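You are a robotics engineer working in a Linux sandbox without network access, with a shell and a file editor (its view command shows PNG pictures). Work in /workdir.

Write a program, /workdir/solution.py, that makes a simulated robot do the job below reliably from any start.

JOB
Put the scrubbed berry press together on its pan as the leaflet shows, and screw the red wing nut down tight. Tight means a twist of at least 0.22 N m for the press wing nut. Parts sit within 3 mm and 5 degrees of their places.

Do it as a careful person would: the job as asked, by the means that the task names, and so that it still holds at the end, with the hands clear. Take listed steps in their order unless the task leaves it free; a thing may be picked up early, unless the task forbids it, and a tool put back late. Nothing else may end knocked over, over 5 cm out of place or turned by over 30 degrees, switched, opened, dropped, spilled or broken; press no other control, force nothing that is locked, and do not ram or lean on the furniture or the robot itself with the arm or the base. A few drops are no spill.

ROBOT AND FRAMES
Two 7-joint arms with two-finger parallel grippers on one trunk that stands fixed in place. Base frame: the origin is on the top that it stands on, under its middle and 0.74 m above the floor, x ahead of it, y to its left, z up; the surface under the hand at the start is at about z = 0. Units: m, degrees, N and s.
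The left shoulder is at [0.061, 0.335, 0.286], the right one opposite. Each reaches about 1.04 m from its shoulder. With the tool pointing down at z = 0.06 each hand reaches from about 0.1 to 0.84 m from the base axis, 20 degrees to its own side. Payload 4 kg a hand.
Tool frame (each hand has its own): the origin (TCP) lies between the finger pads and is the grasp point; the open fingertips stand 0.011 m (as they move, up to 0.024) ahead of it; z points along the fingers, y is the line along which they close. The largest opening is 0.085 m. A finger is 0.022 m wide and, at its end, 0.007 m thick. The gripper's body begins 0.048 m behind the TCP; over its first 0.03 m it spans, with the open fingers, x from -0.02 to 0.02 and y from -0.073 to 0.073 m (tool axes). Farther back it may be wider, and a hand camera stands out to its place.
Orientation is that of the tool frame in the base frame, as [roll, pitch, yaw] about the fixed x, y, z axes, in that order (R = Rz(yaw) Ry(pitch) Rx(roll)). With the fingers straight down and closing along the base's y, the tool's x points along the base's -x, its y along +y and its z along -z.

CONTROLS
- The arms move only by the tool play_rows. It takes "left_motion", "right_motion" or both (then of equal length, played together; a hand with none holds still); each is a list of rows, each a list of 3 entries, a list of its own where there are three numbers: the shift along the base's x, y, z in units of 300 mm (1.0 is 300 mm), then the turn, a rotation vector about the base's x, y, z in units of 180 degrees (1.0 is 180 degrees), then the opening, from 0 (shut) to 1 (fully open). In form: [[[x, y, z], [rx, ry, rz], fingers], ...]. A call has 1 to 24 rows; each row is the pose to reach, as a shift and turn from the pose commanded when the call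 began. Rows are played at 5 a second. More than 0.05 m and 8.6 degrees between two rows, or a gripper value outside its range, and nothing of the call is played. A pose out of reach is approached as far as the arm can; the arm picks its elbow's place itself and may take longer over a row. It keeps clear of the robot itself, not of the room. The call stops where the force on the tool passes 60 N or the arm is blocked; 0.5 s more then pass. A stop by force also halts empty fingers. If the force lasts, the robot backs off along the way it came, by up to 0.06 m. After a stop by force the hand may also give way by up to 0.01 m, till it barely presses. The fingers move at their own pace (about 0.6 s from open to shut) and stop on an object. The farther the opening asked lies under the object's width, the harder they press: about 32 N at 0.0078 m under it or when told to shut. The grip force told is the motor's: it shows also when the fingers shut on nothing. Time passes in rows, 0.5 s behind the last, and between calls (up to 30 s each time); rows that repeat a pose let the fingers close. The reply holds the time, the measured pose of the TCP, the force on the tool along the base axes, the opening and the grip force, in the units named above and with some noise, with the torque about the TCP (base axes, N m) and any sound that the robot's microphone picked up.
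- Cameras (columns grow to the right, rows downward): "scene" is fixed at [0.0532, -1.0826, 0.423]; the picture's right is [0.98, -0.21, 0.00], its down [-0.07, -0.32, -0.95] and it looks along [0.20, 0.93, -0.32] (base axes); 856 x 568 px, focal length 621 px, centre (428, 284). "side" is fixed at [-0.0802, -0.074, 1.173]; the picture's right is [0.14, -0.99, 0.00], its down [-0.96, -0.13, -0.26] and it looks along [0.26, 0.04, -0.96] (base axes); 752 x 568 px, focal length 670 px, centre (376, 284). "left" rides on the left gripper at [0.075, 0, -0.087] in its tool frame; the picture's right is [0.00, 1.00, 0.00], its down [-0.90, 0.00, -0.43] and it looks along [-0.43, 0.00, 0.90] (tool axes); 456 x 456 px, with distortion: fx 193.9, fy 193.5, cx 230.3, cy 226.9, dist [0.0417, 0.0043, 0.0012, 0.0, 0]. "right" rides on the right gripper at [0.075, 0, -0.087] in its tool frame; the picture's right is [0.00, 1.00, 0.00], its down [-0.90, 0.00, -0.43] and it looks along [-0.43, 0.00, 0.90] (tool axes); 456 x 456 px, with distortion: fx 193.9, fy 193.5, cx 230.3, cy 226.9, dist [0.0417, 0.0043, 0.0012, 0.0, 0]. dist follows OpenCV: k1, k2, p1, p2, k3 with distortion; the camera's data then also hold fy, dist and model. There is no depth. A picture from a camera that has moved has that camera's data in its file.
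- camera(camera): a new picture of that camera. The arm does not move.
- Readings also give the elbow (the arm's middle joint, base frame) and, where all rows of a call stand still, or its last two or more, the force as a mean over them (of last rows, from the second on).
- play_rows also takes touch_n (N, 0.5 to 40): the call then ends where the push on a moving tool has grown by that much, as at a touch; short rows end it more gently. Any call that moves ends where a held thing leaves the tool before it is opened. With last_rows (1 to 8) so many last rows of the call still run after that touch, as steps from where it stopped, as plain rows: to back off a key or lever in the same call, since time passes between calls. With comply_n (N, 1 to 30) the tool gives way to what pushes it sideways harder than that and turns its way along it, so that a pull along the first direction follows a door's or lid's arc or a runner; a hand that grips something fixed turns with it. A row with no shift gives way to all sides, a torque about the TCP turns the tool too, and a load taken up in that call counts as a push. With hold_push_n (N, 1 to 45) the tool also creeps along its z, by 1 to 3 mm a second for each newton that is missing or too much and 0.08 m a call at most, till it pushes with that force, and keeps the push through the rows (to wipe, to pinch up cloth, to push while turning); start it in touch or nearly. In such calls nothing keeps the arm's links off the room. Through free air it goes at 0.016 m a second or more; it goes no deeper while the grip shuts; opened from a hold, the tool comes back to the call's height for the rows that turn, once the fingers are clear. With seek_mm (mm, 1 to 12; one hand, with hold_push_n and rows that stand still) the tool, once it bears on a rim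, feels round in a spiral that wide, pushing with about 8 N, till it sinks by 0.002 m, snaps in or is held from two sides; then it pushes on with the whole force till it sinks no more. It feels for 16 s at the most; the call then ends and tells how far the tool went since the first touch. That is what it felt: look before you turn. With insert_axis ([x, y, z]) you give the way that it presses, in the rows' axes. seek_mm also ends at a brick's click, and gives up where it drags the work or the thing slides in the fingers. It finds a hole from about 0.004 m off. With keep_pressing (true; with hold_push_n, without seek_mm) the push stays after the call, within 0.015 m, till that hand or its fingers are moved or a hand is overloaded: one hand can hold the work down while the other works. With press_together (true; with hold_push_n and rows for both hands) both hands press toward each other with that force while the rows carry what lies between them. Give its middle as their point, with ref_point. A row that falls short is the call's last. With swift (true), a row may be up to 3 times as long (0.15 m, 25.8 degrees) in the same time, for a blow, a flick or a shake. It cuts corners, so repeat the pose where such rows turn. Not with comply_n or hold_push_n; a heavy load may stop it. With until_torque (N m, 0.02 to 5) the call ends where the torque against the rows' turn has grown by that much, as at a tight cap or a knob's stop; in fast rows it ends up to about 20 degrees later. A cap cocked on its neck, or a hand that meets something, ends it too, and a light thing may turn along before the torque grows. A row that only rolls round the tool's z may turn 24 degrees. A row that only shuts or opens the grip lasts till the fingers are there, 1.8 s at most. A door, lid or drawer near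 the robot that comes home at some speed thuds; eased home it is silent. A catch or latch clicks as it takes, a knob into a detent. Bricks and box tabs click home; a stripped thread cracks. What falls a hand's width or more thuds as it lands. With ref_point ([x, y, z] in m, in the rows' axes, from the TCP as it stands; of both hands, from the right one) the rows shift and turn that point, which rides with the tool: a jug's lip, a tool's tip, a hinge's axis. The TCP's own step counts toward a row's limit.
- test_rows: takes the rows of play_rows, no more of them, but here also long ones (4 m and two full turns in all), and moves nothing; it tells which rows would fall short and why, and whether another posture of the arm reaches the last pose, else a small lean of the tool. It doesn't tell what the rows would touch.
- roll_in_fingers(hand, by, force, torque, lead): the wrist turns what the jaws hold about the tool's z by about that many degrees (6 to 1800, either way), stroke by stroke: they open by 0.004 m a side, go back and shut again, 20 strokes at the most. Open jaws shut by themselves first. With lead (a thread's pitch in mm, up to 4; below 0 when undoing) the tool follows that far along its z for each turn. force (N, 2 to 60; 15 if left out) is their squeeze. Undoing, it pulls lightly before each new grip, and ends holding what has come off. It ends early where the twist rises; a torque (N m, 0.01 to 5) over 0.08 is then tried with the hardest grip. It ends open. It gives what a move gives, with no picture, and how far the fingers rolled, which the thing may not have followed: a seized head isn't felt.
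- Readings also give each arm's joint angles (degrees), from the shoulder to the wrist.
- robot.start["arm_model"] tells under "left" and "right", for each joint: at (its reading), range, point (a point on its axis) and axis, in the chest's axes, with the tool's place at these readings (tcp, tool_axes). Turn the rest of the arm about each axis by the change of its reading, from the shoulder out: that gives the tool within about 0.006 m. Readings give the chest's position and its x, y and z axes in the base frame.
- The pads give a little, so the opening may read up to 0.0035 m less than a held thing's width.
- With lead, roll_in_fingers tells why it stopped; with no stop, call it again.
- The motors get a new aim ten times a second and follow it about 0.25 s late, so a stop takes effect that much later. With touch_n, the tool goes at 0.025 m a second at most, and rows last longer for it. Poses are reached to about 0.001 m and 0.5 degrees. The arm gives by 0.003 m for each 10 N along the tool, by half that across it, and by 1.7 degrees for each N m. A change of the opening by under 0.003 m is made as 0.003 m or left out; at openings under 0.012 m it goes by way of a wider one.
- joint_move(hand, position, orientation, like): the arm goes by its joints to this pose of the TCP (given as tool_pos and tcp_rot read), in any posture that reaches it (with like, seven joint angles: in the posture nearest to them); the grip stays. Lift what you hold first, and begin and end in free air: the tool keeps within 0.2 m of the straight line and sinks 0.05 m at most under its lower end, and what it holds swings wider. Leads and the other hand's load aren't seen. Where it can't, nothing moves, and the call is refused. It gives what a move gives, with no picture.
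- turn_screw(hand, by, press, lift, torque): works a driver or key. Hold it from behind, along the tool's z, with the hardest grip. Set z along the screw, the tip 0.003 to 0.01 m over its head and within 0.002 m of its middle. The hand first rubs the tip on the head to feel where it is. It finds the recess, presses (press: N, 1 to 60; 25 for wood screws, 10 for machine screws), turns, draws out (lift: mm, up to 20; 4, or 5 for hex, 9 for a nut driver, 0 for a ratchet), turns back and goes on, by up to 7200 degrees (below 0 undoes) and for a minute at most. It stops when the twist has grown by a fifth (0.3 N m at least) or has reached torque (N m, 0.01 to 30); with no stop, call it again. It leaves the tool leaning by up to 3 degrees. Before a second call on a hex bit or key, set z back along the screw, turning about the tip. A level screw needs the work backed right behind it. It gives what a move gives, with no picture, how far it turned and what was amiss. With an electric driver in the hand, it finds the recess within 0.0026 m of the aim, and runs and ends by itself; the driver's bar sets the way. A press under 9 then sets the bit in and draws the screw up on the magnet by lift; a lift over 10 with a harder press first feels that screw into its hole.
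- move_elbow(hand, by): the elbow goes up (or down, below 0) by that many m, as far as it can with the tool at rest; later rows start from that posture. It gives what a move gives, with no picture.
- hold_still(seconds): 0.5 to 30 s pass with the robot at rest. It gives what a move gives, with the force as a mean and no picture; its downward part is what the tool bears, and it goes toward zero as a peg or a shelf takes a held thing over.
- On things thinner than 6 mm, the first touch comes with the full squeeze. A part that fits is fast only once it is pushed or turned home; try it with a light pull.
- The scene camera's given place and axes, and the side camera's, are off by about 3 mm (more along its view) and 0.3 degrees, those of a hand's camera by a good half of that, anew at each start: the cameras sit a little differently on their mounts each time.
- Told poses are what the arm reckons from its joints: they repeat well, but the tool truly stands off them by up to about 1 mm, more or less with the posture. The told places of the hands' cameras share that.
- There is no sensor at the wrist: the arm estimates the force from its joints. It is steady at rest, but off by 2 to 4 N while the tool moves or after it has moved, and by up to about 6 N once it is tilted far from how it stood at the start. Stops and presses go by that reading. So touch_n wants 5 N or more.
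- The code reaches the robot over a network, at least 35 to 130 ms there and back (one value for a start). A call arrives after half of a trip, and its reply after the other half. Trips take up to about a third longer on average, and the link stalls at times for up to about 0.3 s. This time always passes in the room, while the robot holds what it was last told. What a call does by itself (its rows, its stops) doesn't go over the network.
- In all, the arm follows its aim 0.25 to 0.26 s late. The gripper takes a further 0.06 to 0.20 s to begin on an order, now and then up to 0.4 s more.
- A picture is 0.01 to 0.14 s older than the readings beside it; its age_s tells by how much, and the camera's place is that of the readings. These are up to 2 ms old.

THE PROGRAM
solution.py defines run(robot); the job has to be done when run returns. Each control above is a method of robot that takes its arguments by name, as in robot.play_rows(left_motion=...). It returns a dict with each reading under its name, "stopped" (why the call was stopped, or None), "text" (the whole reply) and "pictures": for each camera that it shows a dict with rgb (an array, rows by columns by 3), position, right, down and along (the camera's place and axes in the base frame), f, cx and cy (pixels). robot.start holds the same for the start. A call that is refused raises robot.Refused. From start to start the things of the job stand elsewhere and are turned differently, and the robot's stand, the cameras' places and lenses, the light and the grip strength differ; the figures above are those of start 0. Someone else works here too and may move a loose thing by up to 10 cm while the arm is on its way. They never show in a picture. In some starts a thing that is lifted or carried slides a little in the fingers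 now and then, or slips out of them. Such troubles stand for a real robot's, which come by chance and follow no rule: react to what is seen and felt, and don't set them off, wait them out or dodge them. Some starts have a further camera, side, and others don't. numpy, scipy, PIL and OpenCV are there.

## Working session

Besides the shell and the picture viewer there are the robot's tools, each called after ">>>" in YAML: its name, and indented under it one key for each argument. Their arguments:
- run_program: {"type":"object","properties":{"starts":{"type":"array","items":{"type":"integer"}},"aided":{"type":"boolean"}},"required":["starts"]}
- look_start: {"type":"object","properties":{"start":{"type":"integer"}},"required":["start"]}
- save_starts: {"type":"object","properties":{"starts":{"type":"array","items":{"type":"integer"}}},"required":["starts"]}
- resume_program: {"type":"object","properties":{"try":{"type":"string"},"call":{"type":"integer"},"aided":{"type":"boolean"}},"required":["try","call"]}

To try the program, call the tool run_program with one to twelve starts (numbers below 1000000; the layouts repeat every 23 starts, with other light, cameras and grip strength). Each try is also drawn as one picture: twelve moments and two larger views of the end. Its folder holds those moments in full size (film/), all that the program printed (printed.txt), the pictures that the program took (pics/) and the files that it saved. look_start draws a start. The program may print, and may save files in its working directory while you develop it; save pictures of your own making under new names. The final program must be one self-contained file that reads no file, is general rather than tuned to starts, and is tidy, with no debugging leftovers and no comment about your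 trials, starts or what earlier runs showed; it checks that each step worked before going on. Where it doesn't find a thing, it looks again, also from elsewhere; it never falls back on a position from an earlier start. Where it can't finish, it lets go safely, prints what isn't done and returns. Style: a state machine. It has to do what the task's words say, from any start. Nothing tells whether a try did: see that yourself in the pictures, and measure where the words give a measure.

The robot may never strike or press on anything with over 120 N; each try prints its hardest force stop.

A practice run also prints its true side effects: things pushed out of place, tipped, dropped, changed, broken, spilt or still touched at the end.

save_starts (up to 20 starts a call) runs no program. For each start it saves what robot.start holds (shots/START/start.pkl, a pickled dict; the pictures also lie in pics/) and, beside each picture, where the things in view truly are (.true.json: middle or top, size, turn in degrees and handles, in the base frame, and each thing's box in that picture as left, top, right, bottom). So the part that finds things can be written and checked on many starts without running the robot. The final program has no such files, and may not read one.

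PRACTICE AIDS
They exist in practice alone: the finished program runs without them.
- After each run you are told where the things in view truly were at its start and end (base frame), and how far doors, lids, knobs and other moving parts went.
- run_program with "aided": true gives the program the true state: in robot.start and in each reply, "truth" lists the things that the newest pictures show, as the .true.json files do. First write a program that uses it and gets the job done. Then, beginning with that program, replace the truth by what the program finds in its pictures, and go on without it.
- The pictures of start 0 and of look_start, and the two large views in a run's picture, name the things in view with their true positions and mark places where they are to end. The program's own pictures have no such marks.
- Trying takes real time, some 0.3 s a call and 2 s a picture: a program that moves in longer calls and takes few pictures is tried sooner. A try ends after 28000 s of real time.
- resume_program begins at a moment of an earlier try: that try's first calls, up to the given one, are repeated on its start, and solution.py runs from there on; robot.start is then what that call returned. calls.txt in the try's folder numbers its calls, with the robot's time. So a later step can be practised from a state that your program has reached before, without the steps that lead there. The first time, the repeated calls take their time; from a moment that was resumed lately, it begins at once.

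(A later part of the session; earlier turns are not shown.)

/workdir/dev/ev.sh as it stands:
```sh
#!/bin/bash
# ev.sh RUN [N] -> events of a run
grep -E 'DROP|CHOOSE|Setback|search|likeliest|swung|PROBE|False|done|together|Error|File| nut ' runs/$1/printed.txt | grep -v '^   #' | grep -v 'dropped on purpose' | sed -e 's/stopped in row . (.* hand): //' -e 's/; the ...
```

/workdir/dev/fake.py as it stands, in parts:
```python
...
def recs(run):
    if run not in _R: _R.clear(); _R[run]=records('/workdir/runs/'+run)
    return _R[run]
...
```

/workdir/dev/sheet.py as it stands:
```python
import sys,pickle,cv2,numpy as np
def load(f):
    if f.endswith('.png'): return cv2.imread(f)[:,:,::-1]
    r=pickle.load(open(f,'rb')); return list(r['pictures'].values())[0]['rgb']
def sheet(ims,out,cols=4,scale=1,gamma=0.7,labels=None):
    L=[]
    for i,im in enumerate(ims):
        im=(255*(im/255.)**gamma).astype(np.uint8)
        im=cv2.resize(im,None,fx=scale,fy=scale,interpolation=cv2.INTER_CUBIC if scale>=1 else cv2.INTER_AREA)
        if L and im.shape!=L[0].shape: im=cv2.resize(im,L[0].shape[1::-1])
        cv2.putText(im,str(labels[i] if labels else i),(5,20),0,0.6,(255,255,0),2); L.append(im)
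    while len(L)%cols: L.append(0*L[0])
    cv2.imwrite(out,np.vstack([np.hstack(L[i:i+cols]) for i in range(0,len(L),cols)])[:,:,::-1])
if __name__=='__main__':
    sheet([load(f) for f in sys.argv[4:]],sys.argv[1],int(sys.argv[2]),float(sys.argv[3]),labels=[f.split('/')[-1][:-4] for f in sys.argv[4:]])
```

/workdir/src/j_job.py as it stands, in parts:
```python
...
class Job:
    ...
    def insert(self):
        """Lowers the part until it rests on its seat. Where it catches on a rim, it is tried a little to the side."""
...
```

```bash
cd /workdir; dev/ev.sh 023_start2 60; for s in 30 35 8 19 0 6 14; do echo "== $s"; dev/ev.sh 023_start$s 200 | grep -v "CHOOSE.* [0-9]* \(left\|right\)\| nut [0-9]\|likeliest\|found wing\|sight wing nut True"; grep " nut [0-9]" runs/023_start$s/printed.txt | tail -1; done
```

```text
@39 found wing nut [[0.465, -0.121]]
@39 CHOOSE wing nut ASIDE right grip 0 course 0.0 tilt 0 to tilt 0 cost 0.6 [464.8, -120.9]
@42 sight wing nut True [0.65, 171.0] [-0.0, -1.1]
@44 sight wing nut True [0.69, 170.0] [0.0, 0.2]
@46 sight wing nut True [0.68, 172.0] [0.0, -0.1]
@60 release wing nut off [0.1, -0.3, 0.0]
@64 sight wing nut True [0.68, 168.0] [0.1, -0.2]
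@65 CHOOSE spacer ASIDE right grip 6 course 0.0 tilt 0 to tilt 0 cost 0.8 [335.9, 7.6]
@93 CHOOSE strainer 0 right grip 1 course 0.006 tilt 0 to tilt 0 cost 1.4 [127.5, 282.1]
@99 sight strainer False [0.03, 64.0] [0.0, 0.0]
Setback in approach: the strainer is not where it was
      3 Setback in search: the arm took another posture
Setback in search: left hand out of reach, approached as far as the arm can: row 12 (row 12: the arm would meet the robot's body; short by 0.005 m and
@157 search strainer [70.9, 248.6, 13.9] tilt 96 err [-1.1, -1.4, -0.1] tilt 96
Setback in choose: no grip on the strainer
@177 search strainer [86.4, 254.6, 13.9] tilt 96 err [14.4, 4.6, -0.1] tilt 96
Setback in choose: no grip on the strainer
Setback in search: left hand out of reach, approached as far as the arm can: row 15 (row 15: the arm would meet the robot's body; short by 0.003 m and
@210 search strainer [85.3, 253.1, 13.9] tilt 96 err [13.3, 3.1, -0.1] tilt 96
Setback in choose: no grip on the strainer
Setback in search: left hand out of reach, approached as far as the arm can: row 12 (row 12: the arm would meet the robot's body; short by 0.004 m and
@247 search strainer [71.6, 249.1, 13.9] tilt 96 err [-0.4, -0.9, -0.1] tilt 96
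Setback in choose: no grip on the strainer
@268 search strainer [70.8, 249.8, 13.9] tilt 96 err [-1.2, -0.2, -0.1] tilt 96
Setback in choose: no grip on the strainer
Setback in search: left hand out of reach, approached as far as the arm can: row 12 (row 12: the arm would meet the robot's body; short by 0.003 m and
@299 search strainer [85.0, 253.7, 13.9] tilt 96 err [13.0, 3.7, -0.1] tilt 96
Setback in choose: no grip on the strainer
Not done. Not in place: 1 x strainer, 1 x drain plate, 1 x press plate, 3 x spacer, 8 x stave, 1 x hoop, 1 x collar, 1 x wing nut.
== 30
@37 CHOOSE wing nut ASIDE right grip 2 course 0.0 tilt 0 to tilt 0 cost 0.8 [557.2, -398.0]
@57 release wing nut off [-0.0, 0.3, -0.2]
@62 CHOOSE spacer ASIDE right grip 2 course 0.0 tilt 0 to tilt 0 cost 0.7 [464.2, -361.5]
The press is put together and its wing nut is tight.
@710 nut 15 torque 0.45 z 0.2 lag 45 [0.63, 151.0] q7 9
== 35
@37 CHOOSE wing nut ASIDE right grip 3 course 0.0 tilt 0 to tilt 0 cost 1.1 [507.6, -335.6]
@56 release wing nut off [0.2, -0.2, -2.2]
@61 CHOOSE collar ASIDE right grip 5 course 0.0 tilt 0 to tilt 0 cost 0.7 [520.3, -473.9]
@211 sight spacer False [0.03, 95.0] [0.0, 0.0]
Setback in approach: the spacer is not where it was
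@221 search spacer [492.8, -153.1, 11.0] tilt 0 err [-0.2, -0.1, 0.0] tilt 0
Setback in grasp: the held thing left the tool
Setback in search: the wing nut was not found
Setback in search: the wing nut was not found
Setback in search: the wing nut was not found
Setback in search: the arm took another posture
Setback in search: the wing nut was not found
Setback in search: the wing nut was not found
Setback in search: the wing nut was not found
Setback in search: the wing nut was not found
Setback in search: the wing nut was not found
Setback in search: the wing nut was not found
Setback in search: the wing nut was not found
Setback in search: the wing nut was not found
Setback in search: the wing nut was not found
Not done. Not in place: 1 x wing nut.
@540 CHOOSE wing nut 16 right grip 0 course 0.0 tilt 0 to tilt 0 cost 0.7 [580.5, -145.9] cpu 125
== 8
@38 CHOOSE wing nut ASIDE right grip 8 course 0.0 tilt 0 to tilt 0 cost 1.0 [363.4, -169.7]
@61 release wing nut off [0.0, 0.9, 0.6]
@66 CHOOSE collar ASIDE right grip 1 course 0.0 tilt 0 to tilt 0 cost 0.7 [408.8, -286.9]
@120 CHOOSE drain plate ASIDE left grip 4 course 0.006 tilt 0 to tilt 0 cost 1.9 [162.2, -48.8]
@430 sight stave False [0.26, 92.0] [0.2, -0.0] err [-1.4, 0.6, -0.5] tilt 0
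Setback in approach: the stave is not where it was
@447 search stave [180.5, 253.4, 53.5] tilt 0 err [-0.5, -1.6, -0.5] tilt 0
Setback in check: the stave is not seen in its place
@512 search stave [315.2, 29.6, 102.7] tilt 0 err [0.2, -1.4, -0.3] tilt 0
Setback in grasp: the held thing left the tool
@594 search collar [540.9, -385.6, 4.4] tilt 0 err [-2.1, -0.6, -0.6] tilt 0
The press is put together and its wing nut is tight.
@855 nut 19 torque 0.45 z 1.1 lag 42 [0.66, 150.0] q7 -79
== 19
@37 CHOOSE wing nut ASIDE left grip 4 course 0.0 tilt 0 to tilt 0 cost 0.9 [369.7, 11.9]
@58 release wing nut off [0.1, -0.1, -1.0]
@63 CHOOSE collar ASIDE left grip 5 course 0.0 tilt 0 to tilt 0 cost 0.8 [410.9, -186.1]
Setback in carry: stopped (right hand): the held thing left the tool
@168 search press plate [310.8, -178.6, 15.0] tilt 0 err [-0.2, -0.6, 0.0] tilt 0
@541 sight collar False [-0.0, 83.0] [0.0, 0.0]
Setback in approach: the collar is not where it was
@551 search collar [546.9, -218.1, 5.0] tilt 0 err [-1.1, 0.9, 0.0] tilt 0
Setback in grasp: the held thing left the tool
Setback in search: the wing nut was not found
Setback in search: the wing nut was not found
Setback in search: the wing nut was not found
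Setback in search: the wing nut was not found
Setback in search: the wing nut was not found
Setback in search: the wing nut was not found
Setback in search: the wing nut was not found
Setback in search: the wing nut was not found
Setback in search: the wing nut was not found
Setback in search: the wing nut was not found
Setback in search: the wing nut was not found
Setback in search: the wing nut was not found
Setback in search: the wing nut was not found
Not done. Not in place: 1 x wing nut.
@581 CHOOSE wing nut 16 right grip 0 course 0.0 tilt 0 to tilt 0 cost 0.6 [537.5, -265.7] cpu 126
== 0
@37 CHOOSE wing nut ASIDE right grip 6 course 0.0 tilt 0 to tilt 0 cost 0.7 [498.3, -397.9]
@59 release wing nut off [0.4, -0.3, -0.2]
@64 CHOOSE drain plate ASIDE right grip 1 course 0.0 tilt 0 to tilt 0 cost 1.2 [230.4, -389.4]
Setback in grasp: the held thing left the tool
@148 search drain plate [499.0, 236.3, 10.0] tilt 0 err [0.0, 0.3, 0.0] tilt 0
Setback in grasp: the held thing left the tool
@436 search stave [197.0, 140.7, 53.5] tilt 0 err [1.0, -0.3, -0.5] tilt 0
Setback in grasp: the held thing left the tool
Setback in search: the wing nut was not found
Setback in search: the wing nut was not found
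Setback in search: the wing nut was not found
Setback in search: the wing nut was not found
Setback in search: the wing nut was not found
Setback in search: the wing nut was not found
Setback in search: the wing nut was not found
Setback in search: the wing nut was not found
Setback in search: the wing nut was not found
Setback in search: the wing nut was not found
Setback in search: the wing nut was not found
Setback in search: the wing nut was not found
Setback in search: the wing nut was not found
Not done. Not in place: 1 x wing nut.
@565 CHOOSE wing nut 16 right grip 0 course 0.0 tilt 0 to tilt 0 cost 0.7 [540.2, -526.0] cpu 178
== 6
@38 CHOOSE wing nut ASIDE right grip 2 course 0.0 tilt 0 to tilt 0 cost 0.7 [490.0, -231.3]
@44 sight wing nut False [0.06, 174.0] [0.0, 0.0]
Setback in approach: the wing nut is not where it was
@54 search wing nut [518.6, -318.0, 15.2] tilt 0
@54 CHOOSE drain plate ASIDE right grip 5 course 0.0 tilt 0 to tilt 0 cost 1.1 [276.2, -125.0]
The press is put together and its wing nut is tight.
@696 nut 15 torque 0.45 z 1.3 lag 42 [0.66, 152.0] q7 -6
== 14
Setback in survey: the arm took another posture
@69 CHOOSE wing nut ASIDE right grip 15 course 0.0 tilt 0 to tilt 0 cost 0.9 [384.5, -123.8]
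@89 release wing nut off [0.2, 0.4, -6.1]
@94 CHOOSE spacer ASIDE right grip 2 course 0.0 tilt 0 to tilt 0 cost 0.6 [414.1, -289.9]
The press is put together and its wing nut is tight.
@719 nut 13 torque 0.45 z 0.1 lag 42 [0.68, 150.0] q7 -18
```

```bash
cd /workdir; for s in 35 19 0; do grep -n -A22 "CHOOSE wing nut 16" runs/023_start$s/printed.txt | cut -c1-190 | grep -v "camera {" | tail -14; grep "likeliest\|found wing" runs/023_start$s/printed.txt | tail -8 | cut -c1-120; done; ls -la runs/023_start0 | head; cat dev/pic.py
```

```text
743-@546 sight wing nut True [0.69, 171.0] [-0.1, -0.8]
744-   #547 1031.8s(1290) play_ r 13 {'touch_n': 7.0} [0.5802, -0.1468, 0.0764] [180.0, 0.0, -120.0] F [-0.9, -1.2, 0.3] T [0.31, -0.14, -0.05] w 0.0512 0.0 q [20, 46, 2, 82, -2, 52, -138]  
746-@548 sight wing nut True [0.71, 170.0] [-0.1, -0.1]
747-   #549 1034.9s(1292) play_ r 11 {'touch_n': 7.0} [0.5801, -0.1465, 0.0315] [-179.9, 0.0, -120.0] F [-0.1, 0.4, -0.4] T [-0.14, 0.01, -0.01] w 0.0512 0.0 q [20, 50, 2, 83, -2, 47, -138] 
749-@550 sight wing nut True [0.68, 172.0] [-0.1, -0.1]
750-   #551 1037.1s(1296) play_ r 3  [0.5802, -0.1466, 0.0319] [-179.9, 0.0, -119.7] F [-0.1, 0.0, 0.0] T [-0.16, -0.11, -0.09] w 0.0304 25.2 q [20, 50, 2, 83, -2, 47, -138]   
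751-   #552 1038.8s(1298) play_ r 5  [0.58, -0.1466, 0.072] [-179.9, 0.0, -119.6] F [0.5, 0.4, -2.8] T [-0.08, 0.0, 0.02] w 0.0304 24.7 q [20, 46, 1, 82, -1, 52, -138]   
752-   #553 1040.0s(1299) play_ r 6  [0.5803, -0.1467, 0.1903] [-179.9, 0.1, -119.7] F [-1.0, -1.2, -0.3] T [0.09, -0.25, 0.03] w 0.0 20.2 q [21, 38, 2, 74, -2, 68, -138] stopped in row 4 (r
753-Setback in grasp: stopped in row 4 (right hand): the held thing left the tool; the commanded pose is now the measured one
754-   #554 1041.6s(1301) play_ r 3  [0.5805, -0.1468, 0.1906] [-179.9, 0.1, -119.7] F [-1.0, -1.3, -0.3] T [0.14, -0.22, -0.03] w 0.0389 0.1 q [21, 38, 2, 74, -2, 68, -138]   
755-   #555 1043.9s(1303) play_ r 8  [0.5799, -0.1462, 0.3097] [-179.9, 0.1, -119.7] F [-0.7, -1.5, -1.8] T [0.15, -0.19, 0.02] w 0.0389 0.1 q [21, 34, 4, 58, -2, 87, -138]   
756-   #556 1049.4s(1307) joint r 0 {'like': [18, 36, 2, 61, -5, 80, -45]} [0.6067, -0.1415, 0.28] [-175.1, 0.3, -29.8] F [-0.7, -1.1, -0.6] T [0.17, -0.13, -0.09] w 0.0389 0.0 q [17, 36, 1,
757-   #557 1054.8s(1311) joint r 0 {'like': [15, 38, 0, 64, -7, 72, 47]} [0.6334, -0.1403, 0.2537] [-179.8, -10.1, 60.1] F [-0.2, -0.7, -1.4] T [0.2, -0.1, -0.04] w 0.0389 0.1 q [14, 38, 0,
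758-   #558 1056.5s(1312) play_ r 3  [0.6335, -0.1404, 0.2532] [-179.8, -10.0, 60.0] F [-0.2, -0.8, -1.4] T [0.21, -0.1, -0.04] w 0.0852 0.1 q [14, 38, 0, 64, -8, 72, 48]   
@784 found wing nut []
@784 likeliest [(0.0, 679, 0)]
@805 found wing nut []
@816 found wing nut []
@816 likeliest [(0.0, 678, 0)]
@825 found wing nut []
@825 likeliest [(0.0, 678, 0)]
@845 found wing nut []
790-@585 sight wing nut True [0.68, 171.0] [1.9, -0.2]
791-   #586 1020.3s(1311) play_ r 13 {'touch_n': 7.0} [0.5388, -0.2662, 0.0762] [-179.8, 0.0, -0.3] F [1.4, 0.6, -0.5] T [-0.11, 0.07, 0.03] w 0.0511 0.0 q [7, 39, 0, 97, 0, 44, -8]   
793-@587 sight wing nut True [0.7, 170.0] [0.0, -0.1]
794-   #588 1023.2s(1314) play_ r 11 {'touch_n': 7.0} [0.5392, -0.266, 0.0314] [-179.8, 0.0, -0.3] F [1.2, 1.3, -0.6] T [-0.32, 0.05, 0.09] w 0.0511 0.1 q [7, 44, 0, 99, 0, 38, -8]   
796-@589 sight wing nut True [0.71, 172.0] [0.1, -0.1]
797-   #590 1025.0s(1317) play_ r 3  [0.5392, -0.2658, 0.0315] [-179.8, -0.1, -0.4] F [1.6, 2.7, -0.3] T [-0.39, 0.22, -0.05] w 0.0304 38.0 q [7, 44, 0, 99, 0, 38, -8]   
798-   #591 1026.6s(1319) play_ r 5  [0.5399, -0.2663, 0.0721] [-179.8, -0.1, -0.4] F [2.2, 1.9, -1.2] T [-0.09, 0.26, 0.0] w 0.0304 37.8 q [7, 40, 0, 97, 0, 43, -8]   
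799-   #592 1027.8s(1320) play_ r 6  [0.5398, -0.2658, 0.1905] [-179.9, -0.2, -0.4] F [3.2, 1.1, 0.7] T [-0.35, 0.3, -0.04] w 0.0 30.1 q [7, 30, 0, 89, 0, 61, -8] stopped in row 4 (right han
800-Setback in grasp: stopped in row 4 (right hand): the held thing left the tool; the commanded pose is now the measured one
801-   #593 1029.5s(1322) play_ r 3  [0.5399, -0.2657, 0.1904] [-179.9, -0.2, -0.4] F [2.6, 1.4, 0.9] T [-0.4, 0.15, 0.17] w 0.0388 0.0 q [7, 30, 0, 89, 0, 61, -8]   
802-   #594 1031.7s(1323) play_ r 8  [0.5394, -0.2657, 0.3104] [-179.9, -0.2, -0.4] F [2.0, 1.4, -2.3] T [-0.22, 0.15, 0.0] w 0.0388 0.1 q [7, 24, 0, 75, 0, 81, -8]   
803-   #595 1034.0s(1325) joint r 0 {'like': [8, 25, 0, 87, -4, 59, 24]} [0.5689, -0.2381, 0.2463] [-179.9, -10.1, 29.8] F [1.5, 0.3, -0.3] T [-0.23, -0.01, 0.15] w 0.0388 0.0 q [8, 25, 0, 8
804-   #596 1035.6s(1326) play_ r 3  [0.5688, -0.238, 0.246] [-179.9, -10.0, 29.8] F [1.5, 0.3, -0.4] T [-0.22, -0.01, 0.16] w 0.0851 0.1 q [8, 25, 0, 87, -4, 59, 24]   
806-   #598 1038.2s(1329) joint r 0 {'like': [7, 12, 0, 105, -10, 57, 58]} [0.4512, -0.2359, 0.2463] [180.0, -10.1, 59.9] F [3.7, 0.8, -1.4] T [-0.14, 0.33, 0.08] w 0.0851 0.1 q [5, 12, -3, 
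@839 found wing nut []
@839 likeliest [(0.0, 679, 0)]
@859 found wing nut []
@870 found wing nut []
@870 likeliest [(0.0, 683, 0)]
@879 found wing nut []
@879 likeliest [(0.0, 673, 0)]
@899 found wing nut []
777-@571 sight wing nut True [0.65, 171.0] [0.0, 0.1]
778-   #572 1048.3s(1397) play_ r 13 {'touch_n': 7.0} [0.5399, -0.526, 0.0763] [-180.0, 0.0, -30.3] F [-2.1, -2.7, 0.4] T [0.4, -0.39, 0.2] w 0.0512 0.1 q [-22, 42, 1, 89, 0, 48, -8]   
780-@573 sight wing nut True [0.69, 169.0] [0.1, 0.0]
781-   #574 1051.3s(1400) play_ r 11 {'touch_n': 7.0} [0.5399, -0.5258, 0.0309] [-180.0, 0.0, -30.3] F [-1.4, -0.9, 1.1] T [0.25, -0.42, 0.2] w 0.0512 0.0 q [-22, 47, 1, 91, -1, 42, -7]   
783-@575 sight wing nut True [0.66, 172.0] [0.2, -0.2]
784-   #576 1052.5s(1402) play_ r 2  [0.5411, -0.526, 0.0326] [-180.0, -0.1, -30.3] F [-1.4, -0.8, 0.7] T [0.22, -0.46, 0.08] w 0.0512 0.0 q [-22, 47, 1, 91, -1, 42, -7]   
785-   #577 1054.1s(1403) play_ r 3  [0.541, -0.5259, 0.0325] [-180.0, 0.0, -29.8] F [-1.7, -1.4, 0.8] T [0.28, -0.36, 0.07] w 0.0304 32.2 q [-22, 47, 0, 91, -1, 42, -7]   
786-   #578 1055.4s(1405) play_ r 4  [0.5409, -0.5259, 0.0721] [-180.0, 0.0, -29.8] F [-1.6, -0.7, -2.9] T [0.21, -0.52, 0.24] w 0.0304 31.6 q [-22, 43, 1, 89, -1, 48, -7]   
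787-   #579 1056.9s(1407) play_ r 6  [0.5411, -0.5266, 0.2415] [180.0, -0.2, -29.8] F [0.7, -0.5, -1.0] T [0.12, -0.15, 0.2] w 0.0 26.0 q [-22, 31, 1, 76, -1, 72, -7] stopped in row 5 (right
788-Setback in grasp: stopped in row 5 (right hand): the held thing left the tool; the commanded pose is now the measured one
789-   #580 1058.4s(1408) play_ r 3  [0.5412, -0.5266, 0.2415] [180.0, -0.2, -29.8] F [-0.1, -0.4, -1.6] T [0.21, -0.22, 0.27] w 0.0387 0.0 q [-22, 31, 1, 76, -1, 72, -7]   
790-   #581 1060.0s(1409) play_ r 5  [0.5408, -0.5266, 0.3102] [180.0, -0.2, -29.8] F [-1.3, -0.5, -3.5] T [0.04, -0.55, 0.25] w 0.0387 0.1 q [-22, 29, 2, 67, -1, 84, -7]   
791-   #582 1062.1s(1411) joint r 0 {'like': [-17, 25, 0, 86, -3, 60, 19]} [0.5643, -0.4677, 0.2506] [179.9, -10.1, 0.2] F [-1.9, -3.1, 0.8] T [0.62, -0.42, 0.48] w 0.0387 0.0 q [-17, 25, 0,
792-   #583 1063.6s(1412) play_ r 3  [0.5643, -0.4679, 0.2508] [179.9, -10.1, 0.1] F [-2.0, -3.1, 0.8] T [0.63, -0.44, 0.47] w 0.0848 0.0 q [-17, 25, 0, 86, -3, 59, 19]   
@833 found wing nut []
@833 likeliest [(0.04, 682, 0)]
@854 found wing nut []
@865 found wing nut []
@865 likeliest [(0.03, 673, 0)]
@874 found wing nut []
@874 likeliest [(0.03, 679, 0)]
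@894 found wing nut []
total 170512
drwxr-xr-x   4 agent agent      4096 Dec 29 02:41 .
drwxr-xr-x 110 agent agent      4096 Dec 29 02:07 ..
-rw-r--r--   1 agent agent     19435 Jan  1  1970 calls.txt
drwxr-xr-x   2 agent agent      4096 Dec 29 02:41 film
-rw-r--r--   1 agent agent   1182590 Jan  1  1970 film.png
-rw-r--r--   1 agent agent 172690295 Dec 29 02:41 log.pkl
drwxr-xr-x   2 agent agent     20480 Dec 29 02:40 pics
-rw-r--r--   1 agent agent    156828 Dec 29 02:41 printed.txt
-rw-r--r--   1 agent agent    389449 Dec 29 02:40 snap.pkl
"""pic.py RUN COLS SCALE CALL|A-B... [RUN CALL...] -> v/o.png: the pictures of those calls"""
import sys,pickle
sys.path.insert(0,'/workdir/dev')
from sheet import sheet
jobs=[[sys.argv[1],[]]]
for a in sys.argv[4:]:
    if '_' in a: jobs.append([a,[]])
    else: b=list(map(int,a.split('-'))); jobs[-1][1]+=range(b[0],b[-1]+1)
ims=[];lab=[]
for run,want in jobs:
  with open(f'/workdir/runs/{run}/log.pkl','rb') as f:
    for i in range(max(want)+1):
        n,k,r=pickle.load(f)
        if i in want and n=='camera': ims.append(r['pictures'][k['camera']]['rgb']); lab.append(i)
sheet(ims,'/workdir/v/o.png',int(sys.argv[2]),float(sys.argv[3]),labels=lab)
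```

View /workdir/runs/023_start19/film.png

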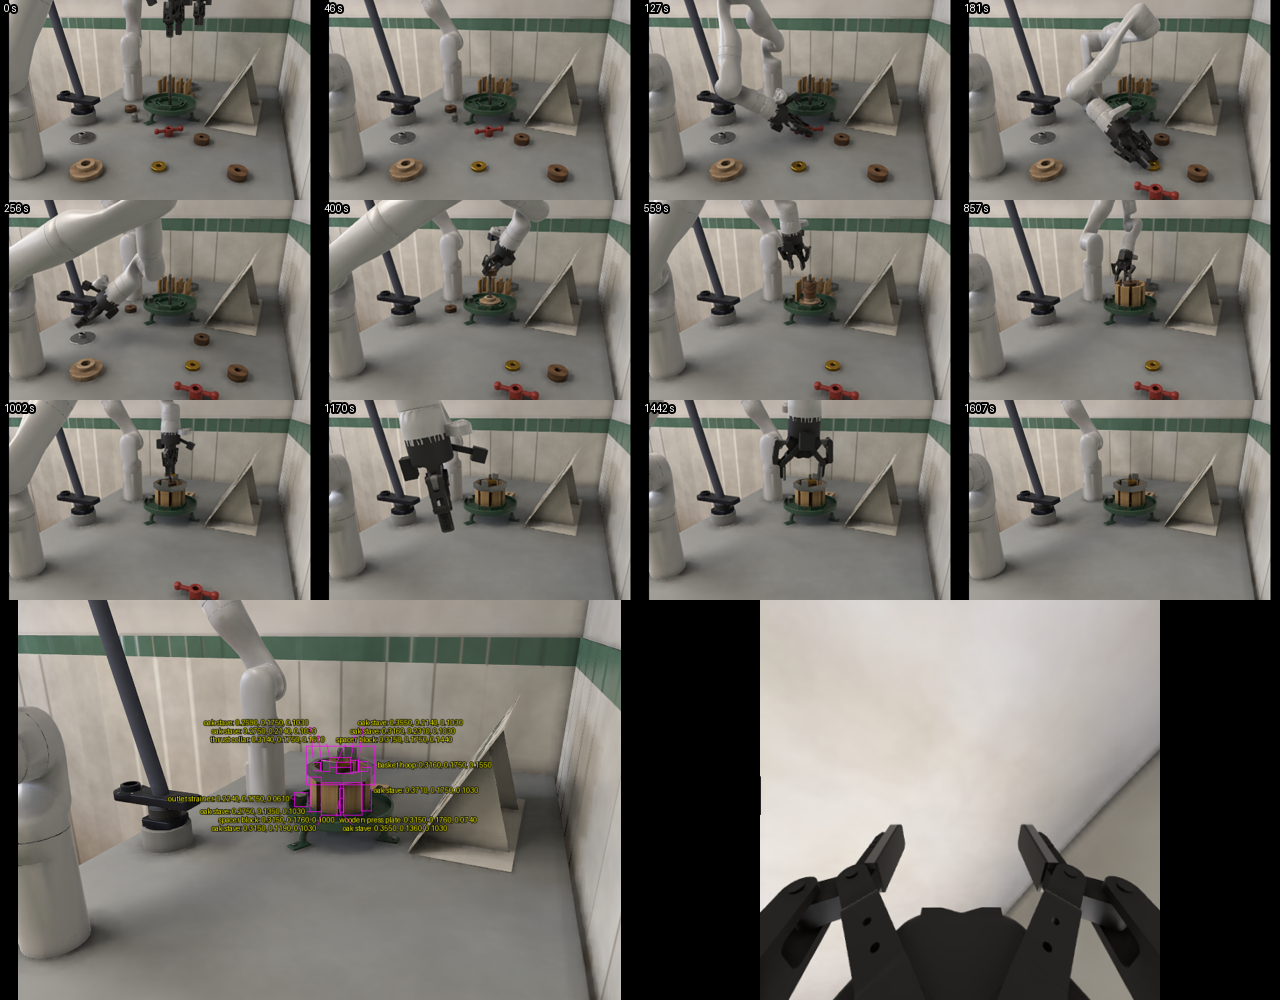

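```bash
cd /workdir && python3 dev/pic.py 023_start19 5 0.62 589-606 023_start35 550-567 023_start0 575-593; grep -h "left the tool" -A3 runs/023_start{19,35,0}/printed.txt | grep -o "sound.*\|thud.*\|'[a-z ]*heard[^}]*" | head; python3 - <<'EOF'
import sys; sys.path.insert(0,'/workdir/dev')
from fake import *
for run,n in (('023_start19',592),('023_start35',553),('023_start0',579)):
    R=recs(run)
    for i in (n,n+1,n+2):
        r=R[i][2]; print(run,i,{k:v for k,v in r.items() if k not in R[0][2] and k!='truth'})
EOF
```

```text
'heard': 'thud', 'stopped (right hand)': 'the held thing left the tool; the commanded pose is now the measured one'
'heard': 'thud', 'stopped in row 5 (right hand)': 'the held thing left the tool; the commanded pose is now the measured one'
023_start19 592 {"right joints allow a turn about the tool's z of": [220.0, -230.0], 'stopped in row 4 (right hand)': 'the held thing left the tool; the commanded pose is now the measured one'}
023_start19 593 {'left_mean force': [2.04, 1.45, -7.91], 'right_mean force': [2.6, 1.35, 0.88], "right joints allow a turn about the tool's z of": [220.0, -230.0]}
023_start19 594 {"right joints allow a turn about the tool's z of": [210.0, -230.0]}
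023_start35 553 {"right joints allow a turn about the tool's z of": [70.0, -350.0], 'stopped in row 4 (right hand)': 'the held thing left the tool; the commanded pose is now the measured one'}
023_start35 554 {'left_mean force': [-3.41, -3.9, -0.66], 'right_mean force': [-1.0, -1.11, -0.2], "right joints allow a turn about the tool's z of": [70.0, -350.0]}
023_start35 555 {"right joints allow a turn about the tool's z of": [40.0, -340.0]}
023_start0 579 {"right joints allow a turn about the tool's z of": [210.0, -220.0], 'heard': 'thud', 'stopped in row 5 (right hand)': 'the held thing left the tool; the commanded pose is now the measured one'}
023_start0 580 {'left_mean force': [0.45, -3.19, 0.88], 'right_mean force': [0.0, -0.43, -1.51], "right joints allow a turn about the tool's z of": [210.0, -220.0]}
023_start0 581 {"right joints allow a turn about the tool's z of": [200.0, -220.0]}
```

View /workdir/v/o.png

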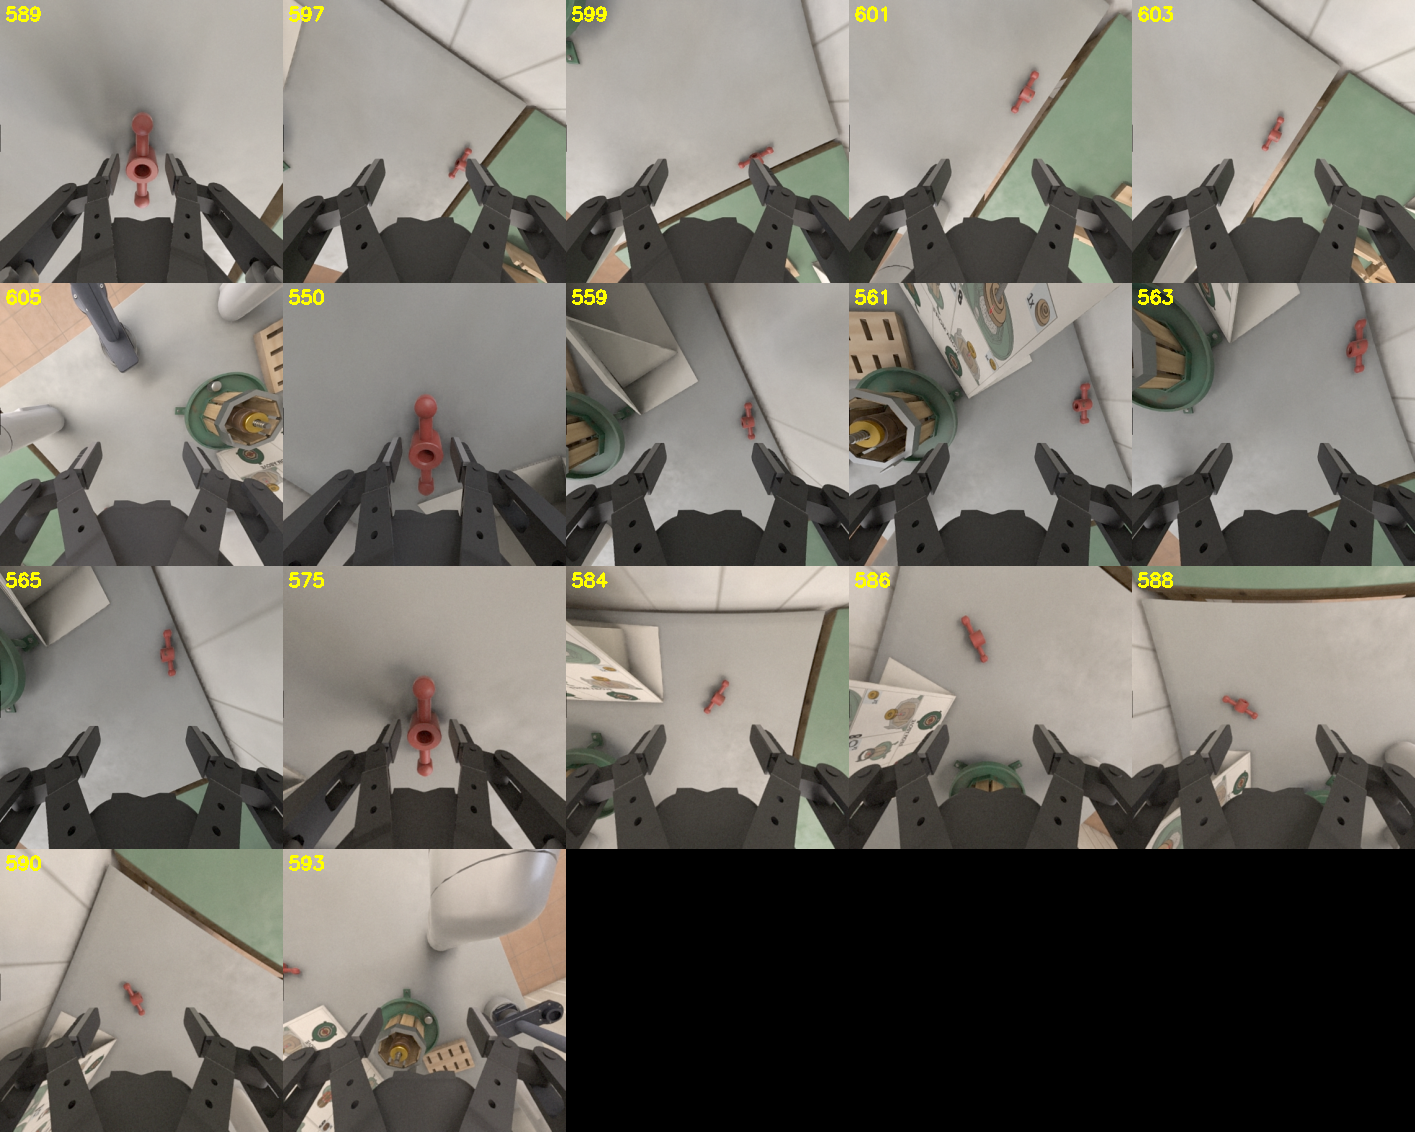

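```bash
cd /workdir && python3 - <<'EOF'
import sys; sys.path.insert(0,'/workdir/dev')
from fake import *
R=recs('023_start2'); last=None
for i,(n,kw,r) in enumerate(R[:170]):
    if isinstance(r,dict):
        t=[(t['centre'],t['tilt']) for t in r.get('truth') or () if 'strainer' in t['name']]
        if t and t!=last: print(i,n,t); last=t
EOF
sed -n '/^@93 CHOOSE/,/^   #128 /p' runs/023_start2/printed.txt | cut -c1-260 | sed -e 's/ F \[.*\] T \[[^]]*\]//' | head -60
```

```text
0 start [([0.128, 0.281, 0.018], 0)]
98 play_rows [([0.077, 0.253, 0.018], 0)]
100 play_rows [([0.072, 0.25, 0.014], 96)]
@93 CHOOSE strainer 0 right grip 1 course 0.006 tilt 0 to tilt 0 cost 1.4 [127.5, 282.1] cpu 47
   #94 210.3s(340) joint r 0 {'like': [-5, 52, -61, 65, 4, 86, -6]} [0.4425, 0.0028, 0.284] [-140.9, 6.6, 40.9] w 0.0844 0.2 q [-4, 51, -59, 66, 2, 86, -5]   
   #95 216.7s(345) joint r 0 {'like': [42, 48, -60, 56, 23, 85, -118]} [0.2099, 0.2342, 0.3101] [-180.0, 20.3, -29.8] w 0.0844 0.0 q [42, 47, -58, 56, 20, 84, -116]   
   #96 218.4s(346) play_ r 6  [0.1773, 0.2537, 0.1345] [-179.9, 20.2, -30.0] w 0.0844 0.1 q [44, 56, -53, 74, 26, 59, -120]   
   #97 camera {'camera': 'right'} 
@97 sight strainer True [0.46, 54.0] [-0.9, 0.7] err [-1.4, 1.8, -1.5] tilt 0
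   #98 221.3s(349) play_ r 11 {'touch_n': 7.0} [0.1666, 0.2597, 0.0879] [-179.9, 20.2, -30.1] w 0.0452 0.1 q [46, 60, -51, 76, 29, 54, -122]   
   #99 camera {'camera': 'right'} 
@99 sight strainer False [0.03, 64.0] [0.0, 0.0]
Setback in approach: the strainer is not where it was
   #100 225.2s(352) play_ r 16  [0.209, 0.2357, 0.3109] [-179.9, 20.2, -30.1] w 0.0452 0.1 q [42, 47, -57, 56, 20, 84, -116]   
   #101 230.2s(356) joint r 0 {'like': [56, 46, -29, 53, 6, 81, -33]} [0.216, 0.2599, 0.2579] [-166.2, 4.5, 45.1] w 0.0452 0.1 q [56, 46, -29, 53, 6, 81, -33]   
   #102 235.1s(360) joint r 0 {'like': [70, 45, 0, 51, -8, 78, 51]} [0.2386, 0.2891, 0.2512] [179.9, -10.2, 119.9] w 0.0452 0.0 q [69, 44, -2, 51, -6, 78, 50]   
   #103 236.6s(361) play_ r 3  [0.2386, 0.2891, 0.2512] [179.9, -10.2, 119.8] w 0.0852 0.0 q [69, 44, -2, 51, -6, 78, 50]   
   #104 camera {'camera': 'right'} 
   #105 239.3s(364) joint r 0 {'like': [35, 7, -1, 53, -3, 66, 50]} [0.5172, 0.0174, 0.6747] [135.8, -33.4, 99.8] w 0.0852 0.0 q [35, 7, 0, 53, -3, 67, 50]   
   #106 241.7s(366) joint r 0 {'like': [0, -30, 0, 55, 0, 55, 50]} [0.2869, -0.3289, 0.989] [76.8, -39.4, 98.3] w 0.0852 0.0 q [1, -30, 0, 55, 1, 55, 49]   
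   #107 244.1s(368) joint l 0 {'like': [-40, -30, -9, 74, -4, 62, -99]} [0.3526, 0.4424, 0.7852] [106.6, 7.2, 121.5] w 0.0852 0.0 q [-39, -30, -9, 74, -4, 62, -99]   
   #108 246.7s(370) joint l 0 {'like': [-79, -30, -18, 94, -7, 68, -113]} [0.2717, 0.5636, 0.568] [134.8, 14.0, 166.3] w 0.0852 0.1 q [-78, -30, -18, 94, -6, 68, -114]   
   #109 249.2s(372) joint l 0 {'like': [-118, -30, -28, 113, -9, 75, -128]} [0.1221, 0.5538, 0.3774] [162.0, 8.3, -141.4] w 0.0852 0.0 q [-118, -30, -28, 113, -9, 75, -128]   
   #110 joint_move REFUSED it found no way there; nothing moved
   #111 252.7s(374) play_ l 12  [0.0699, 0.4231, 0.2507] [-179.8, -9.9, -90.0] w 0.0852 0.0 q [-131, -23, -26, 133, -7, 78, -160]   
Setback in search: the arm took another posture
   #112 254.0s(376) play_ l 4  [0.0698, 0.4228, 0.3097] [-179.9, -9.8, -90.1] w 0.0852 0.0 q [-131, -26, -23, 123, -6, 91, -158]   
   #113 256.9s(378) joint l 0 {'like': [-84, -25, -26, 93, -2, 73, -153]} [0.2658, 0.5735, 0.5287] [152.1, 27.5, -157.5] w 0.0852 0.0 q [-84, -25, -26, 93, -2, 73, -153]   
   #114 259.8s(380) joint l 0 {'like': [-37, -24, -29, 62, 3, 55, -148]} [0.4255, 0.283, 0.8728] [97.1, 43.9, 108.6] w 0.0852 0.1 q [-36, -24, -29, 62, 4, 55, -148]   
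   #115 262.2s(382) joint l 0 {'like': [0, -30, 0, 55, 0, 55, -115]} [0.2873, 0.3289, 0.9889] [79.1, 24.4, 85.4] w 0.0852 0.0 q [-1, -30, 0, 55, -1, 55, -114]   
   #116 265.1s(384) joint r 0 {'like': [25, 1, 0, 40, -3, 71, 58]} [0.5102, -0.1059, 0.8249] [116.3, -31.1, 103.0] w 0.0852 0.1 q [22, 1, -3, 40, -2, 71, 58]   
   #117 267.2s(385) joint r 0 {'like': [49, 32, 0, 26, -6, 87, 66]} [0.4733, 0.1964, 0.5555] [149.0, -18.5, 121.8] w 0.0852 0.1 q [48, 32, -3, 26, -4, 86, 66]   
   #118 270.1s(388) joint r 0 {'like': [73, 64, 0, 11, -10, 103, 75]} [0.213, 0.3476, 0.2515] [-180.0, -10.0, 150.2] w 0.0852 0.2 q [73, 64, -4, 9, -7, 104, 74]   
   #119 camera {'camera': 'right'} 
   #120 272.4s(390) joint r 0 {'like': [48, 33, -2, 25, -4, 87, 74]} [0.4733, 0.1983, 0.5559] [147.4, -14.0, 129.7] w 0.0852 0.0 q [48, 34, -2, 23, -5, 89, 74]   
   #121 274.6s(392) joint r 0 {'like': [24, 1, -1, 40, -2, 71, 74]} [0.5107, -0.1038, 0.8245] [113.3, -15.9, 111.0] w 0.0852 0.1 q [29, 1, 4, 40, -3, 71, 75]   
   #122 276.7s(393) joint r 0 {'like': [0, -30, 0, 55, 0, 55, 74]} [0.2868, -0.3293, 0.9897] [79.9, -15.4, 92.7] w 0.0852 0.1 q [2, -30, 0, 54, 2, 56, 73]   
   #123 279.2s(395) joint l 0 {'like': [27, -31, -18, 94, -7, 69, -128]} [0.2262, 0.0728, 0.5676] [138.1, 23.8, 72.4] w 0.0852 0.0 q [28, -31, -18, 94, -6, 68, -129]   
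   #124 joint_move REFUSED it found no way there; nothing moved
   #125 284.1s(399) play_ l 14  [0.0044, 0.265, 0.2507] [179.8, -9.8, 60.0] w 0.0852 0.1 q [5, -58, -31, 133, -16, 99, -86]   
Setback in search: the arm took another posture
   #126 285.4s(400) play_ l 4  [0.0047, 0.2647, 0.3093] [179.8, -9.9, 60.1] w 0.0852 0.2 q [6, -55, -27, 124, -12, 106, -86]   
   #127 joint_move REFUSED it found no way there; nothing moved
   #128 288.6s(403) play_ l 12  [0.0209, 0.207, 0.3006] [-153.3, -2.3, 108.7] w 0.0852 0.1 q [-26, -33, -31, 130, -22, 106, -106]   
```

```bash
cd /workdir; ls; wc -l src/*; cat build.sh
```

```text
__pycache__
build.sh
dev
pics
runs
shots
solution.py
src
start0
v
    88 src/a_head.py
   120 src/b_kin.py
   121 src/c_shapes.py
   253 src/d_view.py
   164 src/e_parts.py
   290 src/f_find.py
   185 src/g_arm.py
   172 src/h_world.py
   635 src/j_job.py
  2028 total
#!/bin/bash
# ./build.sh            -> final program
# ./build.sh dev [file] -> with the logging hook (and an experiment that redefines run)
cd /workdir
cat src/*.py > solution.py
if [ "$1" = dev ]; then [ -n "$2" ] && cat "$2" >> solution.py; cat dev/hook.py >> solution.py; fi
python3 -m py_compile solution.py && wc -l solution.py
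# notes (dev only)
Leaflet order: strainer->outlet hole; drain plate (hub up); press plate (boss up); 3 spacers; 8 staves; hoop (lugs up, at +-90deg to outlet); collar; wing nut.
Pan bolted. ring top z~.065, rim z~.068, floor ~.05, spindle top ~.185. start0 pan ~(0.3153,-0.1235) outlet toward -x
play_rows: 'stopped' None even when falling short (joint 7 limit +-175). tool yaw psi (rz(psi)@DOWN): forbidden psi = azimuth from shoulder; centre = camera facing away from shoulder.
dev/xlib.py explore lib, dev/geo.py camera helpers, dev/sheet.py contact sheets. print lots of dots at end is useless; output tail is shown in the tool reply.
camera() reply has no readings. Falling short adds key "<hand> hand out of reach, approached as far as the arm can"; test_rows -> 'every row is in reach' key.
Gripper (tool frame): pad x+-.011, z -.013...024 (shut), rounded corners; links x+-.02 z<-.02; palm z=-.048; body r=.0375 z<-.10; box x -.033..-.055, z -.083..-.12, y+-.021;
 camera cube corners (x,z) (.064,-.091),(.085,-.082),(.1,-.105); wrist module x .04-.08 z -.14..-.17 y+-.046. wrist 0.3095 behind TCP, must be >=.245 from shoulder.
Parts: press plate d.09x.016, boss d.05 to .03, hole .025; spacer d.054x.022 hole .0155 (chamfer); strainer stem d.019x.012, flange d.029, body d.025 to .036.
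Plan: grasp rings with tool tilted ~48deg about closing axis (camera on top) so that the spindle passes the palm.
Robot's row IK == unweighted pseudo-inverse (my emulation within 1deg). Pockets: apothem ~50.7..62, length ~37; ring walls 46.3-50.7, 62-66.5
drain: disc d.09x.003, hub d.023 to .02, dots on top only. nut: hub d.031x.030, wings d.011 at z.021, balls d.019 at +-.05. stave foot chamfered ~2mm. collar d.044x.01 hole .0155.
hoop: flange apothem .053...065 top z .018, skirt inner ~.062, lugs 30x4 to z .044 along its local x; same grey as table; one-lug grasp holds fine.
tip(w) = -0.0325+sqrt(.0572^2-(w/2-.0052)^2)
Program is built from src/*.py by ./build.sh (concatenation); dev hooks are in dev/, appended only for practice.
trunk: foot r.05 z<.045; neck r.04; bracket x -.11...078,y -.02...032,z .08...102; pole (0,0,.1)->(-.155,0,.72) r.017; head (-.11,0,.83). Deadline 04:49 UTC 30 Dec
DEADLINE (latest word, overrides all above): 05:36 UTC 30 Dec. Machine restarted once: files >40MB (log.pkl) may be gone
Run 023 (aided, x8 = forced asides): 7/8; start 2 failed (strainer toppled)
CORRECTION run 023: 4/8 (nut is NOT in the reply list: always read printed.txt); 35,19,0 = nut slipped and not found
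```

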